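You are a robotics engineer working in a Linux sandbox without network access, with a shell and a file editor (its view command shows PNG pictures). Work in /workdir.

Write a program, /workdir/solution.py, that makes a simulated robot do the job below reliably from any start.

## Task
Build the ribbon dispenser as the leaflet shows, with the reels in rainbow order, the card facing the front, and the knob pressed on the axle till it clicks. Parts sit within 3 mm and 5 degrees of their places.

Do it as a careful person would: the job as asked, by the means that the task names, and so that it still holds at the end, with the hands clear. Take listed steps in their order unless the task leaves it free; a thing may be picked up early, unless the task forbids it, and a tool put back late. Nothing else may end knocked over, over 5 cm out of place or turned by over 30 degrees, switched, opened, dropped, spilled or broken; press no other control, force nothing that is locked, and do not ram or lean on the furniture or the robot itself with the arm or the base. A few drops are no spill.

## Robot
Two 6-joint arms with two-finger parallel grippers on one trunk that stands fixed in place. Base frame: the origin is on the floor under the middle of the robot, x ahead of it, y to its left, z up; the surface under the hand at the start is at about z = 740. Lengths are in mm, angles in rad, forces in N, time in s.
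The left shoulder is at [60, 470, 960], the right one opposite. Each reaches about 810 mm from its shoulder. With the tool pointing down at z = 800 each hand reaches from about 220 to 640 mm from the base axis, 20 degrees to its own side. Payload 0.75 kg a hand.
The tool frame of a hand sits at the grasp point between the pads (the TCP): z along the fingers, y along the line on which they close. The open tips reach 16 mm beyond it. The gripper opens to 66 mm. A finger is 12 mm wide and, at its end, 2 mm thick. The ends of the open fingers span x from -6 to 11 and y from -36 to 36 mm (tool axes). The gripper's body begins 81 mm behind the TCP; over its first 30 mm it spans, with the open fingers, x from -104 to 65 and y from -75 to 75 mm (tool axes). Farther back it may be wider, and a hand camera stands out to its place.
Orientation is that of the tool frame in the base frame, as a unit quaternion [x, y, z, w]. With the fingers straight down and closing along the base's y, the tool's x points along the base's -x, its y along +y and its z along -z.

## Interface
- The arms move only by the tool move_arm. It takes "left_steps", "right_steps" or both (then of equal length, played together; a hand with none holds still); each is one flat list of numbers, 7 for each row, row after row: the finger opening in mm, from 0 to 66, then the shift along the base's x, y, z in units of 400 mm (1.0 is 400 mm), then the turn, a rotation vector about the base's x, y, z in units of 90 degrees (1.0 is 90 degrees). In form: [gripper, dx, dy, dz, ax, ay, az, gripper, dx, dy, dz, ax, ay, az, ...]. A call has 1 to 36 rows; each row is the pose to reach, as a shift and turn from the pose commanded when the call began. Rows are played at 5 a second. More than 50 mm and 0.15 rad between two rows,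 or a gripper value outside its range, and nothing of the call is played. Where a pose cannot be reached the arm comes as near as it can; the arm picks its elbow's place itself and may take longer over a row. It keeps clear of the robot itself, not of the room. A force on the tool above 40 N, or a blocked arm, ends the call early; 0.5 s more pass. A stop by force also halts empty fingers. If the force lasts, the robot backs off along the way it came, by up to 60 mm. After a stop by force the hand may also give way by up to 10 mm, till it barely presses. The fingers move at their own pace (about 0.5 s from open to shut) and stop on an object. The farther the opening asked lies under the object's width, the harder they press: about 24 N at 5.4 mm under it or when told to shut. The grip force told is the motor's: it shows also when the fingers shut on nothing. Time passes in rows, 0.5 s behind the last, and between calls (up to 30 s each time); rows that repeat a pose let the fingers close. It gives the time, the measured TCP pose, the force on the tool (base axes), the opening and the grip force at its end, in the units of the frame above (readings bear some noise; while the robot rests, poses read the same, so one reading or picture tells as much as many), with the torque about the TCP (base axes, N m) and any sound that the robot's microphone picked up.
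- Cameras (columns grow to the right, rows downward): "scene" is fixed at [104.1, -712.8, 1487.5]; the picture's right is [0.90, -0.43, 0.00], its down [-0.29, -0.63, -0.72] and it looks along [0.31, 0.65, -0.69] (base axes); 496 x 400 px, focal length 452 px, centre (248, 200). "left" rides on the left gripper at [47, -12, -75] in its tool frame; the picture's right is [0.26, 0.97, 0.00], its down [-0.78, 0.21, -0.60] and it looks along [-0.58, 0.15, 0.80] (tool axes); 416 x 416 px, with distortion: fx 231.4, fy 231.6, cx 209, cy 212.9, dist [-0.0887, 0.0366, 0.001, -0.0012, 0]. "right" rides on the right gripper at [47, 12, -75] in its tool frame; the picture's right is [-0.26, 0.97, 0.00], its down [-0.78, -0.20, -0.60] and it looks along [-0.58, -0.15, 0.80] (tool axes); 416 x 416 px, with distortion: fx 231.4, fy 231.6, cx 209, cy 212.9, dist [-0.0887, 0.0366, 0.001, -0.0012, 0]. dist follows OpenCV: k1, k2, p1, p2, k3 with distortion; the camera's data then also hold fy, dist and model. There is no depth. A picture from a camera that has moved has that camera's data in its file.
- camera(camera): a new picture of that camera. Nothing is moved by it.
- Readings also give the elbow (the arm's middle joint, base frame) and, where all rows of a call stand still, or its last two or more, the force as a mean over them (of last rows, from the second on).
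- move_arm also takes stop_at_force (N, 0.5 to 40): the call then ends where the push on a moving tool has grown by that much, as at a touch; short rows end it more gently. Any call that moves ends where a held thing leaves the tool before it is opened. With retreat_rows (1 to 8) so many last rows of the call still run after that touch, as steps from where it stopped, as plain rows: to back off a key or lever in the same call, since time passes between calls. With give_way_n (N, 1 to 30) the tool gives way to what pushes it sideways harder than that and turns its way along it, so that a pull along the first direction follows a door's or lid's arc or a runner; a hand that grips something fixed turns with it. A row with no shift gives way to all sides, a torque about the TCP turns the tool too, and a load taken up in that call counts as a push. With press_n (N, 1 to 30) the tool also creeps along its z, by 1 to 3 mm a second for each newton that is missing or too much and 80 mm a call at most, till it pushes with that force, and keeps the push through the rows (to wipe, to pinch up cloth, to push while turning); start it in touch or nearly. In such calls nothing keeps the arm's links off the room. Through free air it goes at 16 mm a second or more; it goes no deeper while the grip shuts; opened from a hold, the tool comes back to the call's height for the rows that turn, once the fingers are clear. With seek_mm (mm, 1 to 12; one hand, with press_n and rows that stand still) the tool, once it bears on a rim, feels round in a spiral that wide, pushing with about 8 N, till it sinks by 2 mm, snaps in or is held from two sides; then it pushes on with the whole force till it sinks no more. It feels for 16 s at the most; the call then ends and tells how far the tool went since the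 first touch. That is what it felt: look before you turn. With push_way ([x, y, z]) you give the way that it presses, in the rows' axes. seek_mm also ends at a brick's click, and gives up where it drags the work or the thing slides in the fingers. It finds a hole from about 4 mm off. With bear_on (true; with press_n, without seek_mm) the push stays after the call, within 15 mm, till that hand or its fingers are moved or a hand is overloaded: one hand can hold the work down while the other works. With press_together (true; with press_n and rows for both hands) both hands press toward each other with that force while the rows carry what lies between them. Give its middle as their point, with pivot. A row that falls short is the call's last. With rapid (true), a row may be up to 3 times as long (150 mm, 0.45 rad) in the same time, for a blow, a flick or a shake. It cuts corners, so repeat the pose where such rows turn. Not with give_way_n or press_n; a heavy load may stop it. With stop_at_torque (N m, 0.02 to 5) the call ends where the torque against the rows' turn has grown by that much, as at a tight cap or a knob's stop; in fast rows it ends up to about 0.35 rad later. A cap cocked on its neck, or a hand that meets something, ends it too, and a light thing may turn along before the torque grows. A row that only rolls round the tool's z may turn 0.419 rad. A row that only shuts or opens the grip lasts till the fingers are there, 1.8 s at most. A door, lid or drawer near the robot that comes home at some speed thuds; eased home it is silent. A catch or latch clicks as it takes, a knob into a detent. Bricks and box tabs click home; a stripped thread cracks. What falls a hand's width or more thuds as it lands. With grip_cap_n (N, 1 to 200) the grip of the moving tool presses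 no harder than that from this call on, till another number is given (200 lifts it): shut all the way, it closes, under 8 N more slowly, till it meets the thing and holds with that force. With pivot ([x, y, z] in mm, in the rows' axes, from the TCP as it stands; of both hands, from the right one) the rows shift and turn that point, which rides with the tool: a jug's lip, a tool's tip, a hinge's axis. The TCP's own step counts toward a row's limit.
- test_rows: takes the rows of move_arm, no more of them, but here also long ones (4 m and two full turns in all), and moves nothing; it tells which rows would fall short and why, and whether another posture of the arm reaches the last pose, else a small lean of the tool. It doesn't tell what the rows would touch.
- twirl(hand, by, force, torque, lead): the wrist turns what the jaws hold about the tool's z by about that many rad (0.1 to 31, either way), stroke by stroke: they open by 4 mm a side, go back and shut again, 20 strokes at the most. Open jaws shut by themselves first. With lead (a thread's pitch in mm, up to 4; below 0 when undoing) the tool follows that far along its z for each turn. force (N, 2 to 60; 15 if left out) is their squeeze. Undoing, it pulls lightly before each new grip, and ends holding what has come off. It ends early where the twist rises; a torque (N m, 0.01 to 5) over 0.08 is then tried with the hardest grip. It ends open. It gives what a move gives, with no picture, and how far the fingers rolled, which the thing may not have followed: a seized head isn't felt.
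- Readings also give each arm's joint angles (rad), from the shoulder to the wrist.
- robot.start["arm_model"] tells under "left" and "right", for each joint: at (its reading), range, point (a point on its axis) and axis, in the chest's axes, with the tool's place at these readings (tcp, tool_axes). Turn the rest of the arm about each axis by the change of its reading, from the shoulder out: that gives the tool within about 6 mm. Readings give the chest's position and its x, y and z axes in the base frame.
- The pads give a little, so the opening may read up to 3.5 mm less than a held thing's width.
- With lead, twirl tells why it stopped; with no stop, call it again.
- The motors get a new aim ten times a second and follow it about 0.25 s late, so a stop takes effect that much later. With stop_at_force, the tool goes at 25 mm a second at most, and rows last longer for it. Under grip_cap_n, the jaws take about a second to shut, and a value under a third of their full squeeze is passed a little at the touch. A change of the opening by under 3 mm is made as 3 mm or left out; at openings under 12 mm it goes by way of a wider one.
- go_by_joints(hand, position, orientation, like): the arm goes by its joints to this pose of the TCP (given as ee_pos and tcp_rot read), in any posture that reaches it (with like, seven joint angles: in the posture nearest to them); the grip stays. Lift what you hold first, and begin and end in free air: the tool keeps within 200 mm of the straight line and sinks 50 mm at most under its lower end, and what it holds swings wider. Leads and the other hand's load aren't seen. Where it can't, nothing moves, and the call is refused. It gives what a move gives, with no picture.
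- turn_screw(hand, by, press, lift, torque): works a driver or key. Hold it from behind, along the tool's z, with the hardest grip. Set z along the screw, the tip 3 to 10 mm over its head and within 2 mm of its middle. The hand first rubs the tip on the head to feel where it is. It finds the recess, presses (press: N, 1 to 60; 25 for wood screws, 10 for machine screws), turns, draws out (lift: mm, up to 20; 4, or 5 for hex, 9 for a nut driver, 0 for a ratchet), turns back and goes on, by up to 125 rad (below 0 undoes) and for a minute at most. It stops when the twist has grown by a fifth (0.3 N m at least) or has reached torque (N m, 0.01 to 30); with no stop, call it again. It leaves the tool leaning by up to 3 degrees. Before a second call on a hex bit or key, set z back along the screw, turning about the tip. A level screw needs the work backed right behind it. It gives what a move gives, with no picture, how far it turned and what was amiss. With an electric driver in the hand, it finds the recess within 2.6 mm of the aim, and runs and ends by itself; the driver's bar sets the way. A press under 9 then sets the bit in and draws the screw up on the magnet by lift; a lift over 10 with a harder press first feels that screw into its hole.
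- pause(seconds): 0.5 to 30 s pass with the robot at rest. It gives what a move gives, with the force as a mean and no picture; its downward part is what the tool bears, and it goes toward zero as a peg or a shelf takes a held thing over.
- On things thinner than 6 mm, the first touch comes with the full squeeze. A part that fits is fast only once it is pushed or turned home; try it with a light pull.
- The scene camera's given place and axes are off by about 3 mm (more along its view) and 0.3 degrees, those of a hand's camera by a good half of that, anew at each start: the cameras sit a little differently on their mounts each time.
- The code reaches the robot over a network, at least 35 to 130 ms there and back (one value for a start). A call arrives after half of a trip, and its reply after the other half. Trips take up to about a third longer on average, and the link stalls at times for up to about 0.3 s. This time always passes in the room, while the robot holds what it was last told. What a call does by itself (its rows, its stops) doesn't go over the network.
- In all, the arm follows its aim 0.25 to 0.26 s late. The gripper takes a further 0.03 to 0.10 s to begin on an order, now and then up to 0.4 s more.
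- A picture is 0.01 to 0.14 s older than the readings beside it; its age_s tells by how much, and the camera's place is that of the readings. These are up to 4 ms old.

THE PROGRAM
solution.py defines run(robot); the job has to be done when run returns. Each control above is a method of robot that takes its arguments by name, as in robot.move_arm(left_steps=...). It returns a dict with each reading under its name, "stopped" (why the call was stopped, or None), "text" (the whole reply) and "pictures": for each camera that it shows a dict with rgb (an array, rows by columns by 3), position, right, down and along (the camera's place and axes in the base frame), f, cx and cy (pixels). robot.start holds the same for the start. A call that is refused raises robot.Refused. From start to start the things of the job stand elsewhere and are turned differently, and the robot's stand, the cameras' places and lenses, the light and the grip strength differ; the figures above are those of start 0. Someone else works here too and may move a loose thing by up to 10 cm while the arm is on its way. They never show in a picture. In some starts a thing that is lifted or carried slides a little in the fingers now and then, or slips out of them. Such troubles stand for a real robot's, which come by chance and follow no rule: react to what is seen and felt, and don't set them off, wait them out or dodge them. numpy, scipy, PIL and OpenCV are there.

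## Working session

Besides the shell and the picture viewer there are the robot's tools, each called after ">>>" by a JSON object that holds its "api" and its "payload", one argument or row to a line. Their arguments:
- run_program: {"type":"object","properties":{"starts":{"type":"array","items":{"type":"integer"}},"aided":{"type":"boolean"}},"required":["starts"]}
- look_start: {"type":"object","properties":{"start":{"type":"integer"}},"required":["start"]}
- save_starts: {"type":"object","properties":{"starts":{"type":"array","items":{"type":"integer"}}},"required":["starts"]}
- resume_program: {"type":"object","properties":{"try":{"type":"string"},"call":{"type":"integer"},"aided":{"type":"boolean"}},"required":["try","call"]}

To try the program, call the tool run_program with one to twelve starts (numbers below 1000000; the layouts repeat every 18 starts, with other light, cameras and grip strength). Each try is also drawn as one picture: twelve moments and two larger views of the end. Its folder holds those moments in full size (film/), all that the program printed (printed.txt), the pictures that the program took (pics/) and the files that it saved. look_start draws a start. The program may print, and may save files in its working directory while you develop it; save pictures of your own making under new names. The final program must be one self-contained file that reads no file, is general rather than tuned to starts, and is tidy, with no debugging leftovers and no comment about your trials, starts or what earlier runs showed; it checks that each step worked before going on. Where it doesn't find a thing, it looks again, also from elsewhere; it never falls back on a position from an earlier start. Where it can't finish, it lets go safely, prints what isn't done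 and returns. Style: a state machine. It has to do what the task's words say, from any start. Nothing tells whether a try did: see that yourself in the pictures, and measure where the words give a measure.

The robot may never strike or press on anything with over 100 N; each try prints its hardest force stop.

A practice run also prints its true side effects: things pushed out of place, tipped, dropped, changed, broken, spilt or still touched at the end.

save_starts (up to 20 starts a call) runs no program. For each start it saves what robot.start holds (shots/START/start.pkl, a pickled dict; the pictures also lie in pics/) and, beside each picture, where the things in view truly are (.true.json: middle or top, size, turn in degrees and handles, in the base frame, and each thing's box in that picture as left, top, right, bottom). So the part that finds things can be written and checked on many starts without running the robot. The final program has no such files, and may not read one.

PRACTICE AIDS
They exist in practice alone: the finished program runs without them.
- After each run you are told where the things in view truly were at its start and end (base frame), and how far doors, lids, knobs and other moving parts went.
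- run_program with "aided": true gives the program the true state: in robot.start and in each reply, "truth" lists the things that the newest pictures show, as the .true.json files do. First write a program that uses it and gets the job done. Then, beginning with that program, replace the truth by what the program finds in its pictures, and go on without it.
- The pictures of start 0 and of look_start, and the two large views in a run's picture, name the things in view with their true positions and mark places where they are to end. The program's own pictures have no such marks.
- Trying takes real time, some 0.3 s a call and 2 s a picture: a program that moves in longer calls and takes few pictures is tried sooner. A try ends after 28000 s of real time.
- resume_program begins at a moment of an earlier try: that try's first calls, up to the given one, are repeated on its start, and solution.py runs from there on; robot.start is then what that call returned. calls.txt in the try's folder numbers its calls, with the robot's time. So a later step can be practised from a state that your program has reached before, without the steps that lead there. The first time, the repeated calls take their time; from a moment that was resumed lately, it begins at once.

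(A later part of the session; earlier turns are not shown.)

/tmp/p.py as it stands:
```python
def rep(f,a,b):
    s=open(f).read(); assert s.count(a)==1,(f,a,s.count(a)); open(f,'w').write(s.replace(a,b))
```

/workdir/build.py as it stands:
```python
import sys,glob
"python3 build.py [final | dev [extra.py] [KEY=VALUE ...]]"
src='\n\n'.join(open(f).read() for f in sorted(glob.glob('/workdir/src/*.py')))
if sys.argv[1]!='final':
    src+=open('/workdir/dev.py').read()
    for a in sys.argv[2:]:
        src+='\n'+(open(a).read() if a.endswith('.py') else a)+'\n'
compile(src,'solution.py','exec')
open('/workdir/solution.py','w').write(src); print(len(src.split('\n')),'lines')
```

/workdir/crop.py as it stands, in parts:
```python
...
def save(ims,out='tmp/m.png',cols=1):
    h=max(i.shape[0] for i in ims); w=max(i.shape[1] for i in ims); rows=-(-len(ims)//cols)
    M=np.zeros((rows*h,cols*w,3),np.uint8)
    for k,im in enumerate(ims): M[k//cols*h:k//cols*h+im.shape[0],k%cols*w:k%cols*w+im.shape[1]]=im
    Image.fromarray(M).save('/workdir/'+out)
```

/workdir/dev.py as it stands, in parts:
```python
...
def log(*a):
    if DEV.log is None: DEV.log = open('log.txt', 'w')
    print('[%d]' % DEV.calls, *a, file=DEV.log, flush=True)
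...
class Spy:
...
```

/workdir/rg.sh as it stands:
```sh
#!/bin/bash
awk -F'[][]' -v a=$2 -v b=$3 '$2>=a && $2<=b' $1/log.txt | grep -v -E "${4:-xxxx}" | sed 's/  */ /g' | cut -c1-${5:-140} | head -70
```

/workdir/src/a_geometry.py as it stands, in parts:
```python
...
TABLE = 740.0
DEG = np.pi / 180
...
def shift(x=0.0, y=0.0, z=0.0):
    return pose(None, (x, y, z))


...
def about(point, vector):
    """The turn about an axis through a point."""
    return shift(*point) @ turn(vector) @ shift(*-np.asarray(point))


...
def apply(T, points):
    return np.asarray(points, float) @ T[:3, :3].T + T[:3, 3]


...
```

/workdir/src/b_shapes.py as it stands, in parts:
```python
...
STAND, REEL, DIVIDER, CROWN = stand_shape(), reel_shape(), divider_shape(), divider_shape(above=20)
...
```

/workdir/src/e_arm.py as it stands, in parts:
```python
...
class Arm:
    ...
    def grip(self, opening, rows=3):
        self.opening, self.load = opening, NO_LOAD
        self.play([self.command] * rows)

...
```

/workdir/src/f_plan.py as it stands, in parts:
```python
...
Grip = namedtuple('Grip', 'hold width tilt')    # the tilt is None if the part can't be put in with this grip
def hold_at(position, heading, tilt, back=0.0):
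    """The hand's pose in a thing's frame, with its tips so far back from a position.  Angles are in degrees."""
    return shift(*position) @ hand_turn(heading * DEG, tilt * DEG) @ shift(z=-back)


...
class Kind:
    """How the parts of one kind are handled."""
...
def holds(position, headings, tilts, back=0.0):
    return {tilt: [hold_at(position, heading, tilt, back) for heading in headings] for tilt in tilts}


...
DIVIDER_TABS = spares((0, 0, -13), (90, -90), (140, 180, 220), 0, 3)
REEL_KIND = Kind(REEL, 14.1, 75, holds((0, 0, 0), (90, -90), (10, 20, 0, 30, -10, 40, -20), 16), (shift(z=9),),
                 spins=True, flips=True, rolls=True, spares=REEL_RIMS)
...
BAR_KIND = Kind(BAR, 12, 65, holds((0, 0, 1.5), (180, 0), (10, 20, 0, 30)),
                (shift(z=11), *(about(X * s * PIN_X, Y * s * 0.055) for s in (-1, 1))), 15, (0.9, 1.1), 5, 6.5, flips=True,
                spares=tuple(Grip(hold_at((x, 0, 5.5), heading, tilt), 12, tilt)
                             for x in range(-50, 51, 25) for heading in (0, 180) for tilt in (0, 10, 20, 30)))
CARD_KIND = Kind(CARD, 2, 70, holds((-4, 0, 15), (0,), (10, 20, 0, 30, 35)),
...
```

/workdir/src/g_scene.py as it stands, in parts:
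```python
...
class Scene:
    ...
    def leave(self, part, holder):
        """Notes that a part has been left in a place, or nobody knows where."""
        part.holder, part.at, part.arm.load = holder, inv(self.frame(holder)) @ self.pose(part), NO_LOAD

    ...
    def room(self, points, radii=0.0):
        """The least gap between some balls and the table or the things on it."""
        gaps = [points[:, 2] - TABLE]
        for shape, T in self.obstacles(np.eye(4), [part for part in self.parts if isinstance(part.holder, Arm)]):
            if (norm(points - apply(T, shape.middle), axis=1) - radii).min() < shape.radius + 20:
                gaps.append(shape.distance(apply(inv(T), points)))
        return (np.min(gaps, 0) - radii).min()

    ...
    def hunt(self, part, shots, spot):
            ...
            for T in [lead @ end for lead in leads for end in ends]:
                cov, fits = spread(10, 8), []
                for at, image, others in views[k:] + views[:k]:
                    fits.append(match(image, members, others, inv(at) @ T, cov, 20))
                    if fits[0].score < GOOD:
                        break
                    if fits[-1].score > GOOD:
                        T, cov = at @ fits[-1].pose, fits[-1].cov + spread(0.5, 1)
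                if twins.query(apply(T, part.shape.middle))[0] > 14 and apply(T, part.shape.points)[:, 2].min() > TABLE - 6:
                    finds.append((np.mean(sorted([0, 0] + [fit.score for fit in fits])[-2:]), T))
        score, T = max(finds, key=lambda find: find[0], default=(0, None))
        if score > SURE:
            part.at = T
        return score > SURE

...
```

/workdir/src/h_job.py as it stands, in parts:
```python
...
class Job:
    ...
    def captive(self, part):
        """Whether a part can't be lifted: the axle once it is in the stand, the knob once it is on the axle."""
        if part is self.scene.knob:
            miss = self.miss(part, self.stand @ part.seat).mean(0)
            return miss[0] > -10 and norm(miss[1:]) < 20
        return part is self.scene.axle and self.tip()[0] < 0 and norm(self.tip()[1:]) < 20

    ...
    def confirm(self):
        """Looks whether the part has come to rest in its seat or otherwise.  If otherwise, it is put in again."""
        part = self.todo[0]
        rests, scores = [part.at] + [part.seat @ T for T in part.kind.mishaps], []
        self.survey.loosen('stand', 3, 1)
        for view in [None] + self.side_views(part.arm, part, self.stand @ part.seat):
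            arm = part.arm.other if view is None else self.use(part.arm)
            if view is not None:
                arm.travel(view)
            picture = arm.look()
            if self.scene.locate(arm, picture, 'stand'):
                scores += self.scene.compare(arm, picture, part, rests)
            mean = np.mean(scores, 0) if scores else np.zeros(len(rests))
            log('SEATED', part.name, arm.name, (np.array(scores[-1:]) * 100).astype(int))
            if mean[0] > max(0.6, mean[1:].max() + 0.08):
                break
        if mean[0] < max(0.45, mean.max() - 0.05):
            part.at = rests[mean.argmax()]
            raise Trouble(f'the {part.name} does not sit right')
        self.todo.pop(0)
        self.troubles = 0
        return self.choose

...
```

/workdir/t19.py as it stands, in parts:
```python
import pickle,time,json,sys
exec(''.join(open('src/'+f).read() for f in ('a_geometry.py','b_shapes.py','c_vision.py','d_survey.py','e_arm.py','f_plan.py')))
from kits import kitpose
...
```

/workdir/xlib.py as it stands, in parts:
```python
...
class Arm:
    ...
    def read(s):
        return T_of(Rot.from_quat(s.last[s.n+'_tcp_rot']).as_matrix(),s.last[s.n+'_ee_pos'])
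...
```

```bash
cd /workdir/src && python3 - <<'E'
exec(open('/tmp/p.py').read())
rep('h_job.py', """            part.at = rests[mean.argmax()]
""", """            part.at = rests[mean.argmax()]
            if mean.max() < 0.5 and not self.captive(part):
                self.scene.leave(part, None)
""")
rep('f_plan.py', """15, (0.9, 1.1), 5, 6.5, flips=True,
                spares=tuple(Grip(hold_at((x, 0, 5.5), heading, tilt), 12, tilt)
                             for x in range(-50, 51, 25) for heading in (0, 180) for tilt in (0, 10, 20, 30)))""",
"""15, (0.9, 1.1), 5, 6.5,
                flips=True, spares=BAR_SIDES + BAR_FACES)""")
rep('f_plan.py', """REEL_KIND = Kind(REEL, 14.1, 75, holds((0, 0, 0), (90, -90), (10,""", """BAR_SIDES = tuple(Grip(hold_at((x, 0, 5.5), heading, tilt), 12, tilt)
                  for x in range(-50, 51, 25) for heading in (0, 180) for tilt in (0, 10, 20, 30))
BAR_FACES = tuple(Grip(about(Z * 4, X * roll) @ shift(z=-2) @ grip.hold, 8, None) for grip in BAR_SIDES for roll in (-90 * DEG, 90 * DEG))
REEL_KIND = Kind(REEL, 14.1, 75, holds((0, 0, 0), (90, -90), (10,""")
E
cd /workdir; sed -n '/^def plan_handover/,$p' src/f_plan.py; cat > x6.py <<'E'
_seen = {}
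_call = Spy.__getattr__
def _ga(s, name):
    f = _call(s, name)
    def call(**k):
        r = f(**k)
        for th in r.get('truth') or []:
            if th['name'].endswith(('divider', 'bar')) and th.get('tilt'):
                key = (th['name'], tuple(th['centre']), th['tilt'])
                if key not in _seen: _seen[key] = 1; log('TILT', th['name'], th['centre'], th['yaw'], th['tilt'], th.get('foot_top_z'))
        return r
    return call
Spy.__getattr__ = _ga
E
python3 build.py dev x6.py "STOP=lambda j,s: len(j.todo)<2 or j.troubles>4" "RESUME='/workdir/runs/044_start51/ck/1386.pkl'"
```

```text
def plan_handover(side, at, kind):
    """Where a part goes that a hand has at a pose, to meet the other hand, and the grip with which that takes it."""
    places = np.tile(np.eye(4), (30000, 1, 1))
    places[:, :3, :3] = Rotation.from_quat(RANDOM.standard_normal((len(places), 4))).as_matrix()
    places[:, :3, 3] = RANDOM.uniform([330, -60, 900], [440, 60, 960], (len(places), 3))
    givers = places @ inv(at)
    places = places[(margin(side, givers) > 20) & (givers[:, 2, 2] < 0)]
    options = []
    for grip in kind.grips():
        gaps = norm(hand_balls(inv(at))[:, None] - hand_balls(grip.hold), axis=2) - HAND_BALLS[:, 3] - HAND_BALLS[:, 3:]
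        if grip.width == kind.width and gaps.min() > 12:
            takers = places @ grip.hold
            some = places[np.minimum(margin(-side, takers), margin(-side, takers @ shift(z=-70))) > 20]
            givers, takers = some @ inv(at), some @ grip.hold
            costs = 60 * np.maximum(givers[:, 2, 2], takers[:, 2, 2]) - np.minimum(apart(side, givers, takers), 30)
            if len(costs):
                extra = 200 if grip.tilt is None else list(kind.holds).index(grip.tilt)
                options.append((costs.min() + extra, some[costs.argmin()], grip))
    if not options:
        raise Trouble('the other hand has no way to take over')
    return min(options, key=lambda option: option[0])[1:]
2200 lines
```

>>> {"api": "resume_program", "payload": {
  "try": "044_start51",
  "call": 1386,
  "aided": true
}}

```text
start 51: the program ran to its end; ended at 1853 s after 124 calls; force stops 0; side effects: none; picture: runs/049_start51/film.png
truly, at the start (base frame, mm): ribbon stand middle [512.0, -53.0, 776.0], turned -11.0 degrees; ribbon reel middle [628.0, 270.0, 772.0], turned -178.0 degrees; ribbon reel middle [535.0, 207.0, 772.0], turned -178.0 degrees; ribbon reel middle [632.0, 150.0, 772.0], turned -178.0 degrees; ribbon reel middle [532.0, 327.0, 772.0], turned -178.0 degrees; ribbon reel middle [537.0, 147.0, 772.0], turned -178.0 degrees; ribbon reel middle [630.0, 210.0, 772.0], turned -178.0 degrees; ribbon reel middle [533.0, 267.0, 772.0], turned -178.0 degrees; ribbon reel middle [627.0, 330.0, 772.0], turned -178.0 degrees; plywood divider middle [640.0, -202.0, 782.0], turned -7.0 degrees; plywood divider middle [636.0, -239.0, 782.0], turned -7.0 degrees; plywood divider middle [632.0, -277.0, 782.0], turned -7.0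 degrees; plywood divider middle [627.0, -315.0, 782.0], turned -7.0 degrees; plywood divider middle [623.0, -353.0, 782.0], turned -7.0 degrees; plywood divider middle [619.0, -390.0, 782.0], turned -7.0 degrees; plywood divider middle [614.0, -428.0, 782.0], turned -7.0 degrees
truly, at the end (base frame, mm): ribbon stand middle [470.0, 48.0, 776.0], turned -97.0 degrees; ribbon reel middle [502.0, 131.0, 780.0], turned 173.0 degrees; ribbon reel middle [498.0, 107.0, 780.0], turned 173.0 degrees; ribbon reel middle [496.0, 82.0, 781.0], turned 173.0 degrees; ribbon reel middle [493.0, 57.0, 781.0], turned 173.0 degrees; ribbon reel middle [489.0, 32.0, 781.0], turned 173.0 degrees; ribbon reel middle [486.0, 7.0, 781.0], turned 173.0 degrees; ribbon reel middle [485.0, -18.0, 780.0], turned 173.0 degrees; ribbon reel middle [480.0, -42.0, 781.0], turned 173.0 degrees; plywood divider middle [500.0, 122.0, 791.0], turned -7.0 degrees; plywood divider middle [497.0, 95.0, 790.0], turned -7.0 degrees; plywood divider middle [494.0, 70.0, 790.0], turned -7.0 degrees; plywood divider middle [491.0, 45.0, 790.0], turned -7.0 degrees; plywood divider middle [489.0, 20.0, 790.0], turned -7.0 degrees; plywood divider middle [485.0, -5.0, 790.0], turned -7.0 degrees; plywood divider middle [482.0, -30.0, 790.0], turned -7.0 degrees
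Trouble: the guide bar does not sit right.
Trouble: no hand gets at the guide bar.
calls 1510 sim 1853 s, real 141 s
```

```bash
cd /workdir && grep TILT runs/049_start51/log.txt | cut -c1-100 | head -40; ./rg.sh runs/049_start51 1386 1520 "glide|STAND|MAT|travel|=====|fit BAR|TILT" 130 | head -30
```

```text
[1387] TILT plywood divider [500.0, 122.0, 791.0] -7.0 4 [755.0, 826.0]
[1416] TILT guide bar [443.0, 79.0, 774.0] -98.0 8 [755.0, 793.0]
[1468] TILT plywood divider [500.0, 122.0, 790.0] -7.0 4 [755.0, 826.0]
[1469] TILT guide bar [444.0, 79.0, 774.0] -99.0 9 [755.0, 793.0]
[1470] TILT guide bar [442.0, 81.0, 775.0] -99.0 9 [755.0, 794.0]
[1471] TILT guide bar [442.0, 82.0, 795.0] -98.0 9 [776.0, 814.0]
[1472] TILT guide bar [443.0, 79.0, 836.0] -98.0 8 [817.0, 855.0]
[1473] TILT guide bar [443.0, 79.0, 837.0] -98.0 8 [818.0, 856.0]
[1475] TILT guide bar [443.0, 54.0, 827.0] -97.0 4 [816.0, 837.0]
[1478] TILT guide bar [443.0, 53.0, 827.0] -97.0 4 [817.0, 837.0]
[1501] TILT plywood divider [501.0, 121.0, 791.0] -7.0 4 [755.0, 826.0]
[1388] SEATED guide bar left [[43 37 39 33]]
[1393] SEATED guide bar right [[58 54 48 49]]
[1396] SEATED guide bar right [[23 41 29 20]]
[1399] SEATED guide bar right [[23 40 37 35]]
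[1399] TROUBLE the guide bar does not sit right
[1427] hunt True [444.7 52.1 760. ] 19.1s
[1427] FOUND [454.7 72.7 746.1] r[ 20.9 -20.4 -101.1]
[1427] TROUBLE no hand gets at the guide bar
[1455] hunt True [453. 72.8 760. ] 17.4s
[1455] FOUND [443.7 81.2 770.3] r[ 7.7 5. -98.2]
[1455] PICK 80 -133.33985376696398 left 12 0 20 [450.7 129.4 782.7] r[-113.1 131. 6.7]
[1469] grip left 0 -> 10.9 32.2 hand moved [-0.1 0.4 -1. ] r[-0. 0. -0.]
[1496] GATE guide bar [-0.7 -1. 13. ]
[1497] GATE guide bar [-0.7 -0.9 12.7]
[1498] GATE guide bar [-0.8 -0.8 11.5]
[1500] SWEEP 5 [ 1.4 3.5 10.6]
[1501] SWEPT [0.3 0.9 6.7]
[1504] DOWN guide bar [-0.2 0.9 -0.6]
[1505] grip left 15.9 -> 15.7 0.1 hand moved [-1.1 -0. -3.1] r[ 0.3 0.2 -0.1]
[1510] SEATED guide bar right [[98 52 45 50]]
[1510] STOP
```

```bash
cd /workdir/src && python3 - <<'E'
exec(open('/tmp/p.py').read())
rep('g_scene.py', "and apply(T, part.shape.points)[:, 2].min() > TABLE - 6:", "and self.room(apply(T, part.shape.points)) > -5.5:")
E
cd /workdir; python3 build.py dev
```

```text
2181 lines
```

>>> {"api": "run_program", "payload": {
  "starts": [55,56,57,58,59,60,61,62,63,64,65,66]
}}

```text
start 55: the program ran to its end; ended at 1646 s after 1371 calls; force stops 0; side effects: none; picture: runs/050_start55/film.png
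truly, at the start (base frame, mm): ribbon stand middle [499.0, -89.0, 776.0], turned -166.0 degrees; ribbon reel middle [586.0, 207.0, 772.0], turned 180.0 degrees; ribbon reel middle [490.0, 148.0, 772.0], turned 180.0 degrees; ribbon reel middle [585.0, 87.0, 772.0], turned 180.0 degrees; ribbon reel middle [491.0, 268.0, 772.0], turned 180.0 degrees; ribbon reel middle [490.0, 88.0, 772.0], turned 180.0 degrees; ribbon reel middle [585.0, 147.0, 772.0], turned 180.0 degrees; ribbon reel middle [491.0, 208.0, 772.0], turned 180.0 degrees; ribbon reel middle [586.0, 267.0, 772.0], turned 180.0 degrees; plywood divider middle [563.0, -259.0, 782.0], turned 0.0 degrees; plywood divider middle [563.0, -297.0, 782.0], turned 0.0 degrees; plywood divider middle [563.0, -335.0, 782.0], turned 0.0 degrees; plywood divider middle [562.0, -373.0, 782.0], turned 0.0 degrees; plywood divider middle [562.0, -411.0, 782.0], turned 0.0 degrees; plywood divider middle [562.0, -449.0, 782.0], turned 0.0 degrees; plywood divider middle [562.0, -487.0, 782.0], turned 0.0 degrees
truly, at the end (base frame, mm): ribbon stand middle [420.0, -102.0, 776.0], turned -101.0 degrees; ribbon reel middle [457.0, -19.0, 780.0], turned -12.0 degrees; ribbon reel middle [453.0, -44.0, 781.0], turned -11.0 degrees; ribbon reel middle [447.0, -69.0, 781.0], turned -11.0 degrees; ribbon reel middle [442.0, -94.0, 781.0], turned -12.0 degrees; ribbon reel middle [438.0, -118.0, 781.0], turned -11.0 degrees; ribbon reel middle [432.0, -143.0, 781.0], turned -11.0 degrees; ribbon reel middle [427.0, -167.0, 781.0], turned -11.0 degrees; ribbon reel middle [423.0, -191.0, 781.0], turned -11.0 degrees; plywood divider middle [455.0, -32.0, 790.0], turned 168.0 degrees; plywood divider middle [450.0, -57.0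, 790.0], turned 168.0 degrees; plywood divider middle [445.0, -82.0, 790.0], turned 168.0 degrees; plywood divider middle [440.0, -108.0, 791.0], turned 169.0 degrees; plywood divider middle [435.0, -132.0, 791.0], turned 169.0 degrees; plywood divider middle [430.0, -155.0, 790.0], turned 168.0 degrees; plywood divider middle [425.0, -179.0, 790.0], turned -11.0 degrees
The dispenser is built.
calls 1371 sim 1646 s, real 1116 s

start 56: the program ran to its end; ended at 1630 s after 1328 calls; force stops 0; side effects: none; picture: runs/050_start56/film.png
truly, at the start (base frame, mm): ribbon stand middle [435.0, -125.0, 776.0], turned -22.0 degrees; ribbon reel middle [526.0, 210.0, 772.0], turned -180.0 degrees; ribbon reel middle [431.0, 150.0, 772.0], turned -180.0 degrees; ribbon reel middle [526.0, 90.0, 772.0], turned -180.0 degrees; ribbon reel middle [431.0, 270.0, 772.0], turned -180.0 degrees; ribbon reel middle [431.0, 90.0, 772.0], turned -180.0 degrees; ribbon reel middle [526.0, 150.0, 772.0], turned -180.0 degrees; ribbon reel middle [431.0, 210.0, 772.0], turned -180.0 degrees; ribbon reel middle [526.0, 270.0, 772.0], turned -180.0 degrees; plywood divider middle [520.0, -280.0, 782.0], turned 3.0 degrees; plywood divider middle [522.0, -318.0, 782.0], turned 3.0 degrees; plywood divider middle [524.0, -356.0, 782.0], turned 3.0 degrees; plywood divider middle [526.0, -394.0, 782.0], turned 3.0 degrees; plywood divider middle [528.0, -432.0, 782.0], turned 3.0 degrees; plywood divider middle [530.0, -470.0, 782.0], turned 3.0 degrees; plywood divider middle [532.0, -508.0, 782.0], turned 3.0 degrees
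truly, at the end (base frame, mm): ribbon stand middle [406.0, -120.0, 776.0], turned -64.0 degrees; ribbon reel middle [386.0, -33.0, 781.0], turned -154.0 degrees; ribbon reel middle [397.0, -55.0, 780.0], turned -154.0 degrees; ribbon reel middle [409.0, -77.0, 781.0], turned -154.0 degrees; ribbon reel middle [420.0, -99.0, 781.0], turned -156.0 degrees; ribbon reel middle [430.0, -123.0, 780.0], turned -154.0 degrees; ribbon reel middle [442.0, -144.0, 781.0], turned -154.0 degrees; ribbon reel middle [454.0, -167.0, 780.0], turned -154.0 degrees; ribbon reel middle [464.0, -189.0, 781.0], turned -153.0 degrees; plywood divider middle [392.0, -43.0, 790.0], turned 26.0 degrees; plywood divider middle [403.0, -66.0, 790.0], turned 26.0 degrees; plywood divider middle [414.0, -88.0, 790.0], turned 26.0 degrees; plywood divider middle [425.0, -110.0, 790.0], turned 26.0 degrees; plywood divider middle [437.0, -135.0, 791.0], turned 26.0 degrees; plywood divider middle [447.0, -155.0, 790.0], turned 26.0 degrees; plywood divider middle [458.0, -178.0, 790.0], turned -153.0 degrees
The dispenser is built.
calls 1328 sim 1630 s, real 1136 s

start 57: the program ran to its end; ended at 1629 s after 1363 calls; force stops 0; side effects: none; picture: runs/050_start57/film.png
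truly, at the start (base frame, mm): ribbon stand middle [503.0, -91.0, 776.0], turned -154.0 degrees; ribbon reel middle [572.0, 221.0, 772.0], turned -178.0 degrees; ribbon reel middle [479.0, 157.0, 772.0], turned -178.0 degrees; ribbon reel middle [577.0, 101.0, 772.0], turned -178.0 degrees; ribbon reel middle [475.0, 277.0, 772.0], turned -178.0 degrees; ribbon reel middle [482.0, 97.0, 772.0], turned -178.0 degrees; ribbon reel middle [574.0, 161.0, 772.0], turned -178.0 degrees; ribbon reel middle [477.0, 217.0, 772.0], turned -178.0 degrees; ribbon reel middle [570.0, 281.0, 772.0], turned -178.0 degrees; plywood divider middle [578.0, -244.0, 782.0], turned -2.0 degrees; plywood divider middle [577.0, -282.0, 782.0], turned -2.0 degrees; plywood divider middle [575.0, -320.0, 782.0], turned -2.0 degrees; plywood divider middle [574.0, -358.0, 782.0], turned -2.0 degrees; plywood divider middle [572.0, -396.0, 782.0], turned -2.0 degrees; plywood divider middle [571.0, -434.0, 782.0], turned -2.0 degrees; plywood divider middle [569.0, -472.0, 782.0], turned -2.0 degrees
truly, at the end (base frame, mm): ribbon stand middle [458.0, -82.0, 776.0], turned -98.0 degrees; ribbon reel middle [489.0, -24.0, 780.0], turned -8.0 degrees; ribbon reel middle [483.0, -48.0, 781.0], turned -8.0 degrees; ribbon reel middle [481.0, -72.0, 781.0], turned -8.0 degrees; ribbon reel middle [478.0, -97.0, 780.0], turned -8.0 degrees; ribbon reel middle [465.0, -172.0, 781.0], turned -8.0 degrees; plywood divider middle [490.0, -11.0, 790.0], turned 171.0 degrees; plywood divider middle [486.0, -36.0, 790.0], turned 172.0 degrees; plywood divider middle [482.0, -61.0, 790.0], turned 172.0 degrees; plywood divider middle [479.0, -87.0, 791.0], turned 172.0 degrees; plywood divider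 middle [475.0, -112.0, 791.0], turned -8.0 degrees; plywood divider middle [472.0, -135.0, 790.0], turned -8.0 degrees; plywood divider middle [468.0, -160.0, 790.0], turned -8.0 degrees; axle rod middle [479.0, -88.0, 780.0], turned 172.0 degrees; guide bar middle [433.0, -79.0, 773.0], turned -98.0 degrees; name card middle [411.0, -76.0, 769.0], turned -98.0 degrees
The dispenser is built.
calls 1363 sim 1629 s, real 1135 s

start 58: the program ran to its end; ended at 1722 s after 1418 calls; force stops 0; side effects: none; picture: runs/050_start58/film.png
truly, at the start (base frame, mm): ribbon stand middle [540.0, -135.0, 776.0], turned -82.0 degrees; ribbon reel middle [572.0, 173.0, 772.0], turned -180.0 degrees; ribbon reel middle [477.0, 113.0, 772.0], turned -180.0 degrees; ribbon reel middle [573.0, 53.0, 772.0], turned -180.0 degrees; ribbon reel middle [476.0, 233.0, 772.0], turned -180.0 degrees; ribbon reel middle [478.0, 53.0, 772.0], turned -180.0 degrees; ribbon reel middle [572.0, 113.0, 772.0], turned -180.0 degrees; ribbon reel middle [477.0, 173.0, 772.0], turned -180.0 degrees; ribbon reel middle [571.0, 233.0, 772.0], turned -180.0 degrees; plywood divider middle [578.0, -310.0, 782.0], turned 3.0 degrees; plywood divider middle [581.0, -348.0, 782.0], turned 3.0 degrees; plywood divider middle [583.0, -386.0, 782.0], turned 3.0 degrees; plywood divider middle [585.0, -424.0, 782.0], turned 3.0 degrees; plywood divider middle [587.0, -462.0, 782.0], turned 3.0 degrees; plywood divider middle [589.0, -500.0, 782.0], turned 3.0 degrees; plywood divider middle [591.0, -538.0, 782.0], turned 3.0 degrees
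truly, at the end (base frame, mm): ribbon stand middle [421.0, -120.0, 776.0], turned -73.0 degrees; ribbon reel middle [415.0, -31.0, 780.0], turned 16.0 degrees; ribbon reel middle [424.0, -54.0, 780.0], turned 17.0 degrees; ribbon reel middle [431.0, -78.0, 781.0], turned 16.0 degrees; ribbon reel middle [437.0, -102.0, 781.0], turned -164.0 degrees; ribbon reel middle [446.0, -126.0, 780.0], turned -163.0 degrees; ribbon reel middle [451.0, -149.0, 781.0], turned -163.0 degrees; ribbon reel middle [465.0, -199.0, 781.0], turned -163.0 degrees; plywood divider middle [420.0, -42.0, 790.0], turned 17.0 degrees; plywood divider middle [427.0, -66.0, 790.0], turned 17.0 degrees; plywood divider middle [434.0, -90.0, 790.0], turned 17.0 degrees; plywood divider middle [441.0, -114.0, 790.0], turned 17.0 degrees; plywood divider middle [448.0, -138.0, 790.0], turned -163.0 degrees; plywood divider middle [455.0, -162.0, 790.0], turned 17.0 degrees; plywood divider middle [462.0, -186.0, 790.0], turned 17.0 degrees; guide bar middle [397.0, -127.0, 773.0], turned -74.0 degrees
The dispenser is built.
calls 1418 sim 1722 s, real 1191 s

start 59: the program ran to its end; ended at 1511 s after 1306 calls; force stops 0; side effects: none; picture: runs/050_start59/film.png
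truly, at the start (base frame, mm): ribbon stand middle [514.0, 79.0, 776.0], turned 3.0 degrees; ribbon reel middle [583.0, 410.0, 772.0], turned 178.0 degrees; ribbon reel middle [486.0, 354.0, 772.0], turned 178.0 degrees; ribbon reel middle [579.0, 290.0, 772.0], turned 178.0 degrees; ribbon reel middle [491.0, 474.0, 772.0], turned 178.0 degrees; ribbon reel middle [484.0, 294.0, 772.0], turned 178.0 degrees; ribbon reel middle [581.0, 350.0, 772.0], turned 178.0 degrees; ribbon reel middle [488.0, 414.0, 772.0], turned 178.0 degrees; ribbon reel middle [586.0, 470.0, 772.0], turned 178.0 degrees; plywood divider middle [565.0, -130.0, 782.0], turned 2.0 degrees; plywood divider middle [566.0, -168.0, 782.0], turned 2.0 degrees; plywood divider middle [568.0, -206.0, 782.0], turned 2.0 degrees; plywood divider middle [569.0, -244.0, 782.0], turned 2.0 degrees; plywood divider middle [570.0, -282.0, 782.0], turned 2.0 degrees; plywood divider middle [571.0, -320.0, 782.0], turned 2.0 degrees; plywood divider middle [572.0, -358.0, 782.0], turned 2.0 degrees
truly, at the end (base frame, mm): ribbon stand middle [440.0, 30.0, 776.0], turned -73.0 degrees; ribbon reel middle [435.0, 119.0, 780.0], turned -163.0 degrees; ribbon reel middle [443.0, 95.0, 781.0], turned 17.0 degrees; ribbon reel middle [450.0, 72.0, 781.0], turned 17.0 degrees; ribbon reel middle [455.0, 47.0, 780.0], turned 17.0 degrees; ribbon reel middle [463.0, 23.0, 780.0], turned -163.0 degrees; ribbon reel middle [471.0, -1.0, 781.0], turned -163.0 degrees; ribbon reel middle [479.0, -24.0, 781.0], turned -163.0 degrees; ribbon reel middle [485.0, -49.0, 780.0], turned -163.0 degrees; plywood divider middle [439.0, 108.0, 790.0], turned 16.0 degrees; plywood divider middle [446.0, 84.0, 790.0],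 turned 16.0 degrees; plywood divider middle [453.0, 60.0, 790.0], turned 16.0 degrees; plywood divider middle [460.0, 36.0, 790.0], turned 16.0 degrees; plywood divider middle [467.0, 12.0, 790.0], turned 17.0 degrees; plywood divider middle [474.0, -12.0, 790.0], turned 17.0 degrees; plywood divider middle [482.0, -36.0, 790.0], turned 16.0 degrees
The dispenser is built.
calls 1306 sim 1510 s, real 1058 s

start 60: the program ran to its end; ended at 1626 s after 1336 calls; force stops 0; side effects: none; picture: runs/050_start60/film.png
truly, at the start (base frame, mm): ribbon stand middle [444.0, -39.0, 776.0], turned -62.0 degrees; ribbon reel middle [529.0, 282.0, 772.0], turned -178.0 degrees; ribbon reel middle [436.0, 219.0, 772.0], turned -178.0 degrees; ribbon reel middle [533.0, 162.0, 772.0], turned -178.0 degrees; ribbon reel middle [432.0, 339.0, 772.0], turned -178.0 degrees; ribbon reel middle [438.0, 159.0, 772.0], turned -178.0 degrees; ribbon reel middle [531.0, 222.0, 772.0], turned -178.0 degrees; ribbon reel middle [434.0, 279.0, 772.0], turned -178.0 degrees; ribbon reel middle [527.0, 342.0, 772.0], turned -178.0 degrees; plywood divider middle [512.0, -206.0, 782.0], turned 1.0 degrees; plywood divider middle [513.0, -244.0, 782.0], turned 1.0 degrees; plywood divider middle [514.0, -282.0, 782.0], turned 1.0 degrees; plywood divider middle [515.0, -320.0, 782.0], turned 1.0 degrees; plywood divider middle [516.0, -358.0, 782.0], turned 1.0 degrees; plywood divider middle [517.0, -396.0, 782.0], turned 1.0 degrees; plywood divider middle [518.0, -434.0, 782.0], turned 1.0 degrees
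truly, at the end (base frame, mm): ribbon stand middle [441.0, -52.0, 776.0], turned -108.0 degrees; ribbon reel middle [479.0, 1.0, 781.0], turned -18.0 degrees; ribbon reel middle [472.0, -22.0, 781.0], turned -18.0 degrees; ribbon reel middle [465.0, -46.0, 781.0], turned -18.0 degrees; ribbon reel middle [457.0, -70.0, 781.0], turned -18.0 degrees; plywood divider middle [484.0, 13.0, 790.0], turned 162.0 degrees; plywood divider middle [476.0, -11.0, 790.0], turned 161.0 degrees; plywood divider middle [469.0, -35.0, 790.0], turned 162.0 degrees; plywood divider middle [461.0, -58.0, 790.0], turned 162.0 degrees; plywood divider middle [453.0, -82.0, 790.0], turned -18.0 degrees; plywood divider middle [445.0, -106.0, 790.0], turned -19.0 degrees; plywood divider middle [437.0, -130.0, 790.0], turned -18.0 degrees; axle rod middle [460.0, -62.0, 780.0], turned 162.0 degrees; guide bar middle [416.0, -45.0, 773.0], turned -108.0 degrees; name card middle [396.0, -37.0, 769.0], turned -108.0 degrees; divider board middle [408.0, -328.0, 753.0], turned -90.0 degrees
The dispenser is built.
calls 1336 sim 1626 s, real 1124 s

start 61: the program ran to its end; ended at 1628 s after 1356 calls; force stops 0; side effects: none; picture: runs/050_start61/film.png
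truly, at the start (base frame, mm): ribbon stand middle [412.0, -81.0, 776.0], turned 105.0 degrees; ribbon reel middle [475.0, 257.0, 772.0], turned 175.0 degrees; ribbon reel middle [375.0, 205.0, 772.0], turned 175.0 degrees; ribbon reel middle [465.0, 138.0, 772.0], turned 175.0 degrees; ribbon reel middle [385.0, 325.0, 772.0], turned 175.0 degrees; ribbon reel middle [370.0, 146.0, 772.0], turned 175.0 degrees; ribbon reel middle [470.0, 197.0, 772.0], turned 175.0 degrees; ribbon reel middle [380.0, 265.0, 772.0], turned 175.0 degrees; plywood divider middle [466.0, -253.0, 782.0], turned 4.0 degrees; plywood divider middle [468.0, -291.0, 782.0], turned 4.0 degrees; plywood divider middle [471.0, -329.0, 782.0], turned 4.0 degrees; plywood divider middle [473.0, -367.0, 782.0], turned 4.0 degrees; plywood divider middle [475.0, -405.0, 782.0], turned 4.0 degrees; plywood divider middle [478.0, -443.0, 782.0], turned 4.0 degrees; plywood divider middle [480.0, -480.0, 782.0], turned 4.0 degrees; axle rod middle [383.0, -373.0, 763.0], turned -176.0 degrees
truly, at the end (base frame, mm): ribbon stand middle [420.0, -66.0, 776.0], turned -103.0 degrees; ribbon reel middle [462.0, 15.0, 780.0], turned -13.0 degrees; ribbon reel middle [454.0, -9.0, 780.0], turned -13.0 degrees; ribbon reel middle [449.0, -34.0, 781.0], turned -12.0 degrees; ribbon reel middle [444.0, -58.0, 781.0], turned 167.0 degrees; ribbon reel middle [438.0, -82.0, 781.0], turned 167.0 degrees; ribbon reel middle [432.0, -107.0, 780.0], turned 167.0 degrees; ribbon reel middle [426.0, -131.0, 781.0], turned -13.0 degrees; ribbon reel middle [419.0, -156.0, 780.0], turned -13.0 degrees; plywood divider middle [457.0, 2.0, 790.0], turned 167.0 degrees; plywood divider middle [451.0, -22.0,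 790.0], turned 167.0 degrees; plywood divider middle [446.0, -46.0, 790.0], turned 167.0 degrees; plywood divider middle [440.0, -71.0, 790.0], turned 167.0 degrees; plywood divider middle [434.0, -95.0, 790.0], turned 167.0 degrees; plywood divider middle [429.0, -117.0, 791.0], turned 167.0 degrees; plywood divider middle [422.0, -146.0, 791.0], turned 167.0 degrees
The dispenser is built.
calls 1356 sim 1628 s, real 1127 s

start 62: the program ran to its end; ended at 1562 s after 1335 calls; force stops 0; side effects: none; picture: runs/050_start62/film.png
truly, at the start (base frame, mm): ribbon stand middle [437.0, -110.0, 776.0], turned 54.0 degrees; ribbon reel middle [523.0, 221.0, 772.0], turned -177.0 degrees; ribbon reel middle [432.0, 156.0, 772.0], turned -177.0 degrees; ribbon reel middle [530.0, 101.0, 772.0], turned -177.0 degrees; ribbon reel middle [425.0, 275.0, 772.0], turned -177.0 degrees; ribbon reel middle [435.0, 96.0, 772.0], turned -177.0 degrees; ribbon reel middle [526.0, 161.0, 772.0], turned -177.0 degrees; ribbon reel middle [519.0, 281.0, 772.0], turned -177.0 degrees; plywood divider middle [529.0, -300.0, 782.0], turned -4.0 degrees; plywood divider middle [527.0, -338.0, 782.0], turned -4.0 degrees; plywood divider middle [524.0, -376.0, 782.0], turned -4.0 degrees; plywood divider middle [521.0, -414.0, 782.0], turned -4.0 degrees; plywood divider middle [519.0, -451.0, 782.0], turned -4.0 degrees; plywood divider middle [516.0, -489.0, 782.0], turned -4.0 degrees; plywood divider middle [514.0, -527.0, 782.0], turned -4.0 degrees; axle rod middle [431.0, -407.0, 763.0], turned 176.0 degrees
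truly, at the end (base frame, mm): ribbon stand middle [398.0, -84.0, 776.0], turned -66.0 degrees; ribbon reel middle [381.0, 4.0, 780.0], turned -156.0 degrees; ribbon reel middle [393.0, -18.0, 781.0], turned -156.0 degrees; ribbon reel middle [401.0, -42.0, 780.0], turned -156.0 degrees; ribbon reel middle [413.0, -64.0, 781.0], turned -156.0 degrees; ribbon reel middle [423.0, -87.0, 781.0], turned -156.0 degrees; ribbon reel middle [433.0, -109.0, 781.0], turned -156.0 degrees; ribbon reel middle [444.0, -133.0, 781.0], turned -155.0 degrees; ribbon reel middle [453.0, -156.0, 781.0], turned -156.0 degrees; plywood divider middle [387.0, -7.0, 790.0], turned 24.0 degrees; plywood divider middle [397.0, -30.0, 790.0], turned 24.0 degrees; plywood divider middle [408.0, -53.0, 790.0], turned 24.0 degrees; plywood divider middle [418.0, -76.0, 790.0], turned 24.0 degrees; plywood divider middle [429.0, -100.0, 791.0], turned 24.0 degrees; plywood divider middle [438.0, -121.0, 790.0], turned 25.0 degrees; plywood divider middle [448.0, -144.0, 790.0], turned 24.0 degrees
The dispenser is built.
calls 1335 sim 1562 s, real 1100 s

start 63: the program ran to its end; ended at 1589 s after 1381 calls; force stops 0; side effects: none; picture: runs/050_start63/film.png
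truly, at the start (base frame, mm): ribbon stand middle [484.0, -16.0, 776.0], turned 57.0 degrees; ribbon reel middle [533.0, 289.0, 772.0], turned -179.0 degrees; ribbon reel middle [439.0, 227.0, 772.0], turned -179.0 degrees; ribbon reel middle [535.0, 169.0, 772.0], turned -179.0 degrees; ribbon reel middle [437.0, 347.0, 772.0], turned -179.0 degrees; ribbon reel middle [440.0, 167.0, 772.0], turned -179.0 degrees; ribbon reel middle [534.0, 229.0, 772.0], turned -179.0 degrees; ribbon reel middle [438.0, 287.0, 772.0], turned -179.0 degrees; ribbon reel middle [532.0, 349.0, 772.0], turned -179.0 degrees; plywood divider middle [530.0, -214.0, 782.0], turned 2.0 degrees; plywood divider middle [531.0, -252.0, 782.0], turned 2.0 degrees; plywood divider middle [532.0, -290.0, 782.0], turned 2.0 degrees; plywood divider middle [533.0, -328.0, 782.0], turned 2.0 degrees; plywood divider middle [534.0, -366.0, 782.0], turned 2.0 degrees; plywood divider middle [535.0, -404.0, 782.0], turned 2.0 degrees; plywood divider middle [536.0, -442.0, 782.0], turned 2.0 degrees
truly, at the end (base frame, mm): ribbon stand middle [392.0, -44.0, 776.0], turned -70.0 degrees; ribbon reel middle [381.0, 45.0, 781.0], turned -160.0 degrees; ribbon reel middle [391.0, 22.0, 781.0], turned -160.0 degrees; ribbon reel middle [398.0, -2.0, 781.0], turned -160.0 degrees; ribbon reel middle [409.0, -25.0, 780.0], turned -160.0 degrees; ribbon reel middle [416.0, -48.0, 781.0], turned -160.0 degrees; plywood divider middle [386.0, 34.0, 790.0], turned -160.0 degrees; plywood divider middle [394.0, 10.0, 790.0], turned -160.0 degrees; plywood divider middle [403.0, -13.0, 790.0], turned 20.0 degrees; plywood divider middle [412.0, -36.0, 790.0], turned 20.0 degrees; plywood divider middle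 [422.0, -62.0, 791.0], turned 20.0 degrees; plywood divider middle [429.0, -83.0, 790.0], turned 20.0 degrees; plywood divider middle [438.0, -107.0, 790.0], turned 20.0 degrees; guide bar middle [369.0, -53.0, 773.0], turned -70.0 degrees; name card middle [349.0, -61.0, 769.0], turned -69.0 degrees; axle knob middle [372.0, 73.0, 780.0], turned 20.0 degrees
The dispenser is built.
calls 1381 sim 1589 s, real 1168 s

start 64: the program ran to its end; ended at 1556 s after 1315 calls; force stops 0; side effects: none; picture: runs/050_start64/film.png
truly, at the start (base frame, mm): ribbon stand middle [546.0, 30.0, 776.0], turned -159.0 degrees; ribbon reel middle [619.0, 394.0, 772.0], turned -176.0 degrees; ribbon reel middle [529.0, 327.0, 772.0], turned -176.0 degrees; ribbon reel middle [628.0, 274.0, 772.0], turned -176.0 degrees; ribbon reel middle [519.0, 447.0, 772.0], turned -176.0 degrees; ribbon reel middle [533.0, 267.0, 772.0], turned -176.0 degrees; ribbon reel middle [623.0, 334.0, 772.0], turned -176.0 degrees; ribbon reel middle [524.0, 387.0, 772.0], turned -176.0 degrees; ribbon reel middle [614.0, 454.0, 772.0], turned -176.0 degrees; plywood divider middle [625.0, -177.0, 782.0], turned 1.0 degrees; plywood divider middle [626.0, -215.0, 782.0], turned 1.0 degrees; plywood divider middle [627.0, -253.0, 782.0], turned 1.0 degrees; plywood divider middle [628.0, -291.0, 782.0], turned 1.0 degrees; plywood divider middle [628.0, -329.0, 782.0], turned 1.0 degrees; plywood divider middle [629.0, -367.0, 782.0], turned 1.0 degrees; plywood divider middle [630.0, -405.0, 782.0], turned 1.0 degrees
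truly, at the end (base frame, mm): ribbon stand middle [469.0, -19.0, 776.0], turned -71.0 degrees; ribbon reel middle [460.0, 71.0, 780.0], turned 19.0 degrees; ribbon reel middle [469.0, 48.0, 780.0], turned 19.0 degrees; ribbon reel middle [477.0, 24.0, 781.0], turned 19.0 degrees; ribbon reel middle [485.0, 1.0, 781.0], turned 19.0 degrees; ribbon reel middle [494.0, -23.0, 780.0], turned 19.0 degrees; ribbon reel middle [502.0, -46.0, 780.0], turned 20.0 degrees; ribbon reel middle [511.0, -70.0, 780.0], turned 19.0 degrees; ribbon reel middle [519.0, -94.0, 780.0], turned 19.0 degrees; plywood divider middle [465.0, 59.0, 790.0], turned 19.0 degrees; plywood divider middle [473.0, 36.0, 790.0], turned 19.0 degrees; plywood divider middle [481.0, 12.0, 790.0], turned 19.0 degrees; plywood divider middle [490.0, -11.0, 790.0], turned 19.0 degrees; plywood divider middle [498.0, -35.0, 790.0], turned 20.0 degrees; plywood divider middle [506.0, -59.0, 790.0], turned 19.0 degrees; plywood divider middle [514.0, -82.0, 790.0], turned 19.0 degrees
The dispenser is built.
calls 1315 sim 1556 s, real 1079 s

start 65: the program ran to its end; ended at 1594 s after 1336 calls; force stops 0; side effects: none; picture: runs/050_start65/film.png
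truly, at the start (base frame, mm): ribbon stand middle [409.0, 12.0, 776.0], turned 161.0 degrees; ribbon reel middle [465.0, 329.0, 772.0], turned 179.0 degrees; ribbon reel middle [370.0, 270.0, 772.0], turned 179.0 degrees; ribbon reel middle [464.0, 209.0, 772.0], turned 179.0 degrees; ribbon reel middle [371.0, 390.0, 772.0], turned 179.0 degrees; ribbon reel middle [369.0, 210.0, 772.0], turned 179.0 degrees; ribbon reel middle [465.0, 269.0, 772.0], turned 179.0 degrees; ribbon reel middle [370.0, 330.0, 772.0], turned 179.0 degrees; ribbon reel middle [466.0, 389.0, 772.0], turned 179.0 degrees; plywood divider middle [472.0, -196.0, 782.0], turned -2.0 degrees; plywood divider middle [471.0, -234.0, 782.0], turned -2.0 degrees; plywood divider middle [469.0, -272.0, 782.0], turned -2.0 degrees; plywood divider middle [467.0, -310.0, 782.0], turned -2.0 degrees; plywood divider middle [466.0, -348.0, 782.0], turned -2.0 degrees; plywood divider middle [464.0, -386.0, 782.0], turned -2.0 degrees; plywood divider middle [463.0, -424.0, 782.0], turned -2.0 degrees
truly, at the end (base frame, mm): ribbon stand middle [300.0, 33.0, 776.0], turned -81.0 degrees; ribbon reel middle [306.0, 123.0, 781.0], turned -169.0 degrees; ribbon reel middle [311.0, 99.0, 780.0], turned -169.0 degrees; ribbon reel middle [314.0, 73.0, 781.0], turned -171.0 degrees; ribbon reel middle [318.0, 49.0, 781.0], turned -170.0 degrees; ribbon reel middle [324.0, 24.0, 780.0], turned -171.0 degrees; ribbon reel middle [328.0, -1.0, 781.0], turned -171.0 degrees; ribbon reel middle [332.0, -25.0, 781.0], turned 9.0 degrees; ribbon reel middle [335.0, -50.0, 781.0], turned 9.0 degrees; plywood divider middle [308.0, 111.0, 790.0], turned 9.0 degrees; plywood divider middle [312.0, 86.0,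 790.0], turned 9.0 degrees; plywood divider middle [316.0, 61.0, 790.0], turned 10.0 degrees; plywood divider middle [321.0, 35.0, 791.0], turned 10.0 degrees; plywood divider middle [325.0, 12.0, 790.0], turned 9.0 degrees; plywood divider middle [329.0, -13.0, 790.0], turned 9.0 degrees; plywood divider middle [333.0, -37.0, 790.0], turned 9.0 degrees
The dispenser is built.
calls 1336 sim 1594 s, real 1096 s

start 66: the program ran to its end; ended at 1541 s after 1330 calls; force stops 0; side effects: none; picture: runs/050_start66/film.png
truly, at the start (base frame, mm): ribbon stand middle [478.0, 65.0, 776.0], turned 34.0 degrees; ribbon reel middle [582.0, 403.0, 772.0], turned 180.0 degrees; ribbon reel middle [486.0, 344.0, 772.0], turned 180.0 degrees; ribbon reel middle [581.0, 283.0, 772.0], turned 180.0 degrees; ribbon reel middle [487.0, 464.0, 772.0], turned 180.0 degrees; ribbon reel middle [486.0, 284.0, 772.0], turned 180.0 degrees; ribbon reel middle [581.0, 343.0, 772.0], turned 180.0 degrees; ribbon reel middle [487.0, 404.0, 772.0], turned 180.0 degrees; ribbon reel middle [582.0, 463.0, 772.0], turned 180.0 degrees; plywood divider middle [582.0, -105.0, 782.0], turned -5.0 degrees; plywood divider middle [579.0, -143.0, 782.0], turned -5.0 degrees; plywood divider middle [576.0, -181.0, 782.0], turned -5.0 degrees; plywood divider middle [573.0, -219.0, 782.0], turned -5.0 degrees; plywood divider middle [569.0, -257.0, 782.0], turned -5.0 degrees; plywood divider middle [566.0, -295.0, 782.0], turned -5.0 degrees; plywood divider middle [563.0, -333.0, 782.0], turned -5.0 degrees
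truly, at the end (base frame, mm): ribbon stand middle [441.0, 80.0, 776.0], turned -104.0 degrees; ribbon reel middle [483.0, 160.0, 781.0], turned -15.0 degrees; ribbon reel middle [477.0, 135.0, 781.0], turned -15.0 degrees; ribbon reel middle [470.0, 110.0, 781.0], turned -14.0 degrees; ribbon reel middle [465.0, 86.0, 781.0], turned -14.0 degrees; ribbon reel middle [457.0, 62.0, 780.0], turned -14.0 degrees; ribbon reel middle [451.0, 38.0, 780.0], turned -14.0 degrees; ribbon reel middle [445.0, 14.0, 781.0], turned -14.0 degrees; ribbon reel middle [438.0, -11.0, 781.0], turned 166.0 degrees; plywood divider middle [480.0, 147.0, 790.0], turned 165.0 degrees; plywood divider middle [474.0, 123.0, 790.0], turned 165.0 degrees; plywood divider middle [467.0, 98.0, 790.0], turned 165.0 degrees; plywood divider middle [461.0, 74.0, 790.0], turned 165.0 degrees; plywood divider middle [455.0, 50.0, 790.0], turned 166.0 degrees; plywood divider middle [449.0, 26.0, 790.0], turned 165.0 degrees; plywood divider middle [443.0, 2.0, 790.0], turned 165.0 degrees
The dispenser is built.
calls 1330 sim 1541 s, real 1108 s
```

```bash
cd /workdir && cat > ends.py <<'E'
import sys,glob,json,numpy as np,cv2,os,re
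from PIL import Image
# crops of the last hand picture of each try, round the stand
tiles=[]
for d in sorted(glob.glob('/workdir/runs/%s_start*'%sys.argv[1]),key=lambda d:int(d.split('start')[1])):
    f=sorted(glob.glob(d+'/pics/*_*t.png'),key=lambda p:int(os.path.basename(p).split('_')[0]))[-1]
    im=np.array(Image.open(f).convert('RGB'))[::-1,::-1]
    hsv=cv2.cvtColor(np.ascontiguousarray(im),cv2.COLOR_RGB2HSV)
    m=((hsv[...,1]>110)&(hsv[...,0]>35)&(hsv[...,0]<150)&(hsv[...,2]>50)).astype(np.float32); m[:215]=0
    b=cv2.GaussianBlur(m,(0,0),30); y,x=np.unravel_index(b.argmax(),b.shape)
    x=np.clip(x-5,120,296); y=np.clip(y+15,80,336)
    t=cv2.resize(np.ascontiguousarray(im[y-80:y+80,x-120:x+120]),None,fx=2,fy=2,interpolation=cv2.INTER_CUBIC)
    cv2.putText(t,d.split('start')[1],(5,20),0,0.7,(255,0,255),2); tiles.append(t)
while len(tiles)%3: tiles.append(tiles[0]*0)
Image.fromarray(np.vstack([np.hstack(tiles[k:k+3]) for k in range(0,len(tiles),3)])).save('/workdir/tmp/m.png')
E
python3 ends.py 050; for d in runs/050_start*; do echo "${d##*/} snaps $(grep -c 'heard: snap' $d/log.txt) other: $(grep -E 'REPLY' $d/log.txt | grep -v snap | cut -c1-80 | head -3 | tr '\n' ';') rej8 $(grep -c 'REJECT (8' $d/log.txt) rej $(grep -c 'REJECT ()' $d/log.txt) sweeps $(grep -c SWEEP $d/log.txt) press $(grep -B1 'TIP eased' $d/log.txt | head -1 | cut -d' ' -f3) card $(grep 'SEATED card' $d/log.txt | tail -1 | cut -d' ' -f4-)"; done
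```

```text
050_start55 snaps 1 other:  rej8 5 rej 4 sweeps 3 press 27 card right [[85 57 67]]
050_start56 snaps 1 other:  rej8 3 rej 5 sweeps 0 press 24 card right [[95 86 86]]
050_start57 snaps 1 other:  rej8 2 rej 6 sweeps 2 press 26 card right [[92 63 73]]
050_start58 snaps 1 other:  rej8 5 rej 6 sweeps 0 press 24 card right [[96 75 83]]
050_start59 snaps 1 other:  rej8 0 rej 2 sweeps 0 press 24 card right [[93 79 81]]
050_start60 snaps 1 other:  rej8 5 rej 3 sweeps 0 press 25 card right [[96 71 74]]
050_start61 snaps 1 other:  rej8 6 rej 5 sweeps 1 press 26 card left [[100  80  72]]
050_start62 snaps 1 other:  rej8 4 rej 5 sweeps 1 press 26 card right [[91 62 67]]
050_start63 snaps 1 other:  rej8 9 rej 6 sweeps 4 press 24 card right [[87 77 75]]
050_start64 snaps 1 other:  rej8 0 rej 3 sweeps 2 press 25 card left [[94 67 75]]
050_start65 snaps 1 other:  rej8 1 rej 9 sweeps 4 press 23 card left [[98 96 92]]
050_start66 snaps 1 other:  rej8 5 rej 3 sweeps 0 press 25 card right [[62 52 50]]
```

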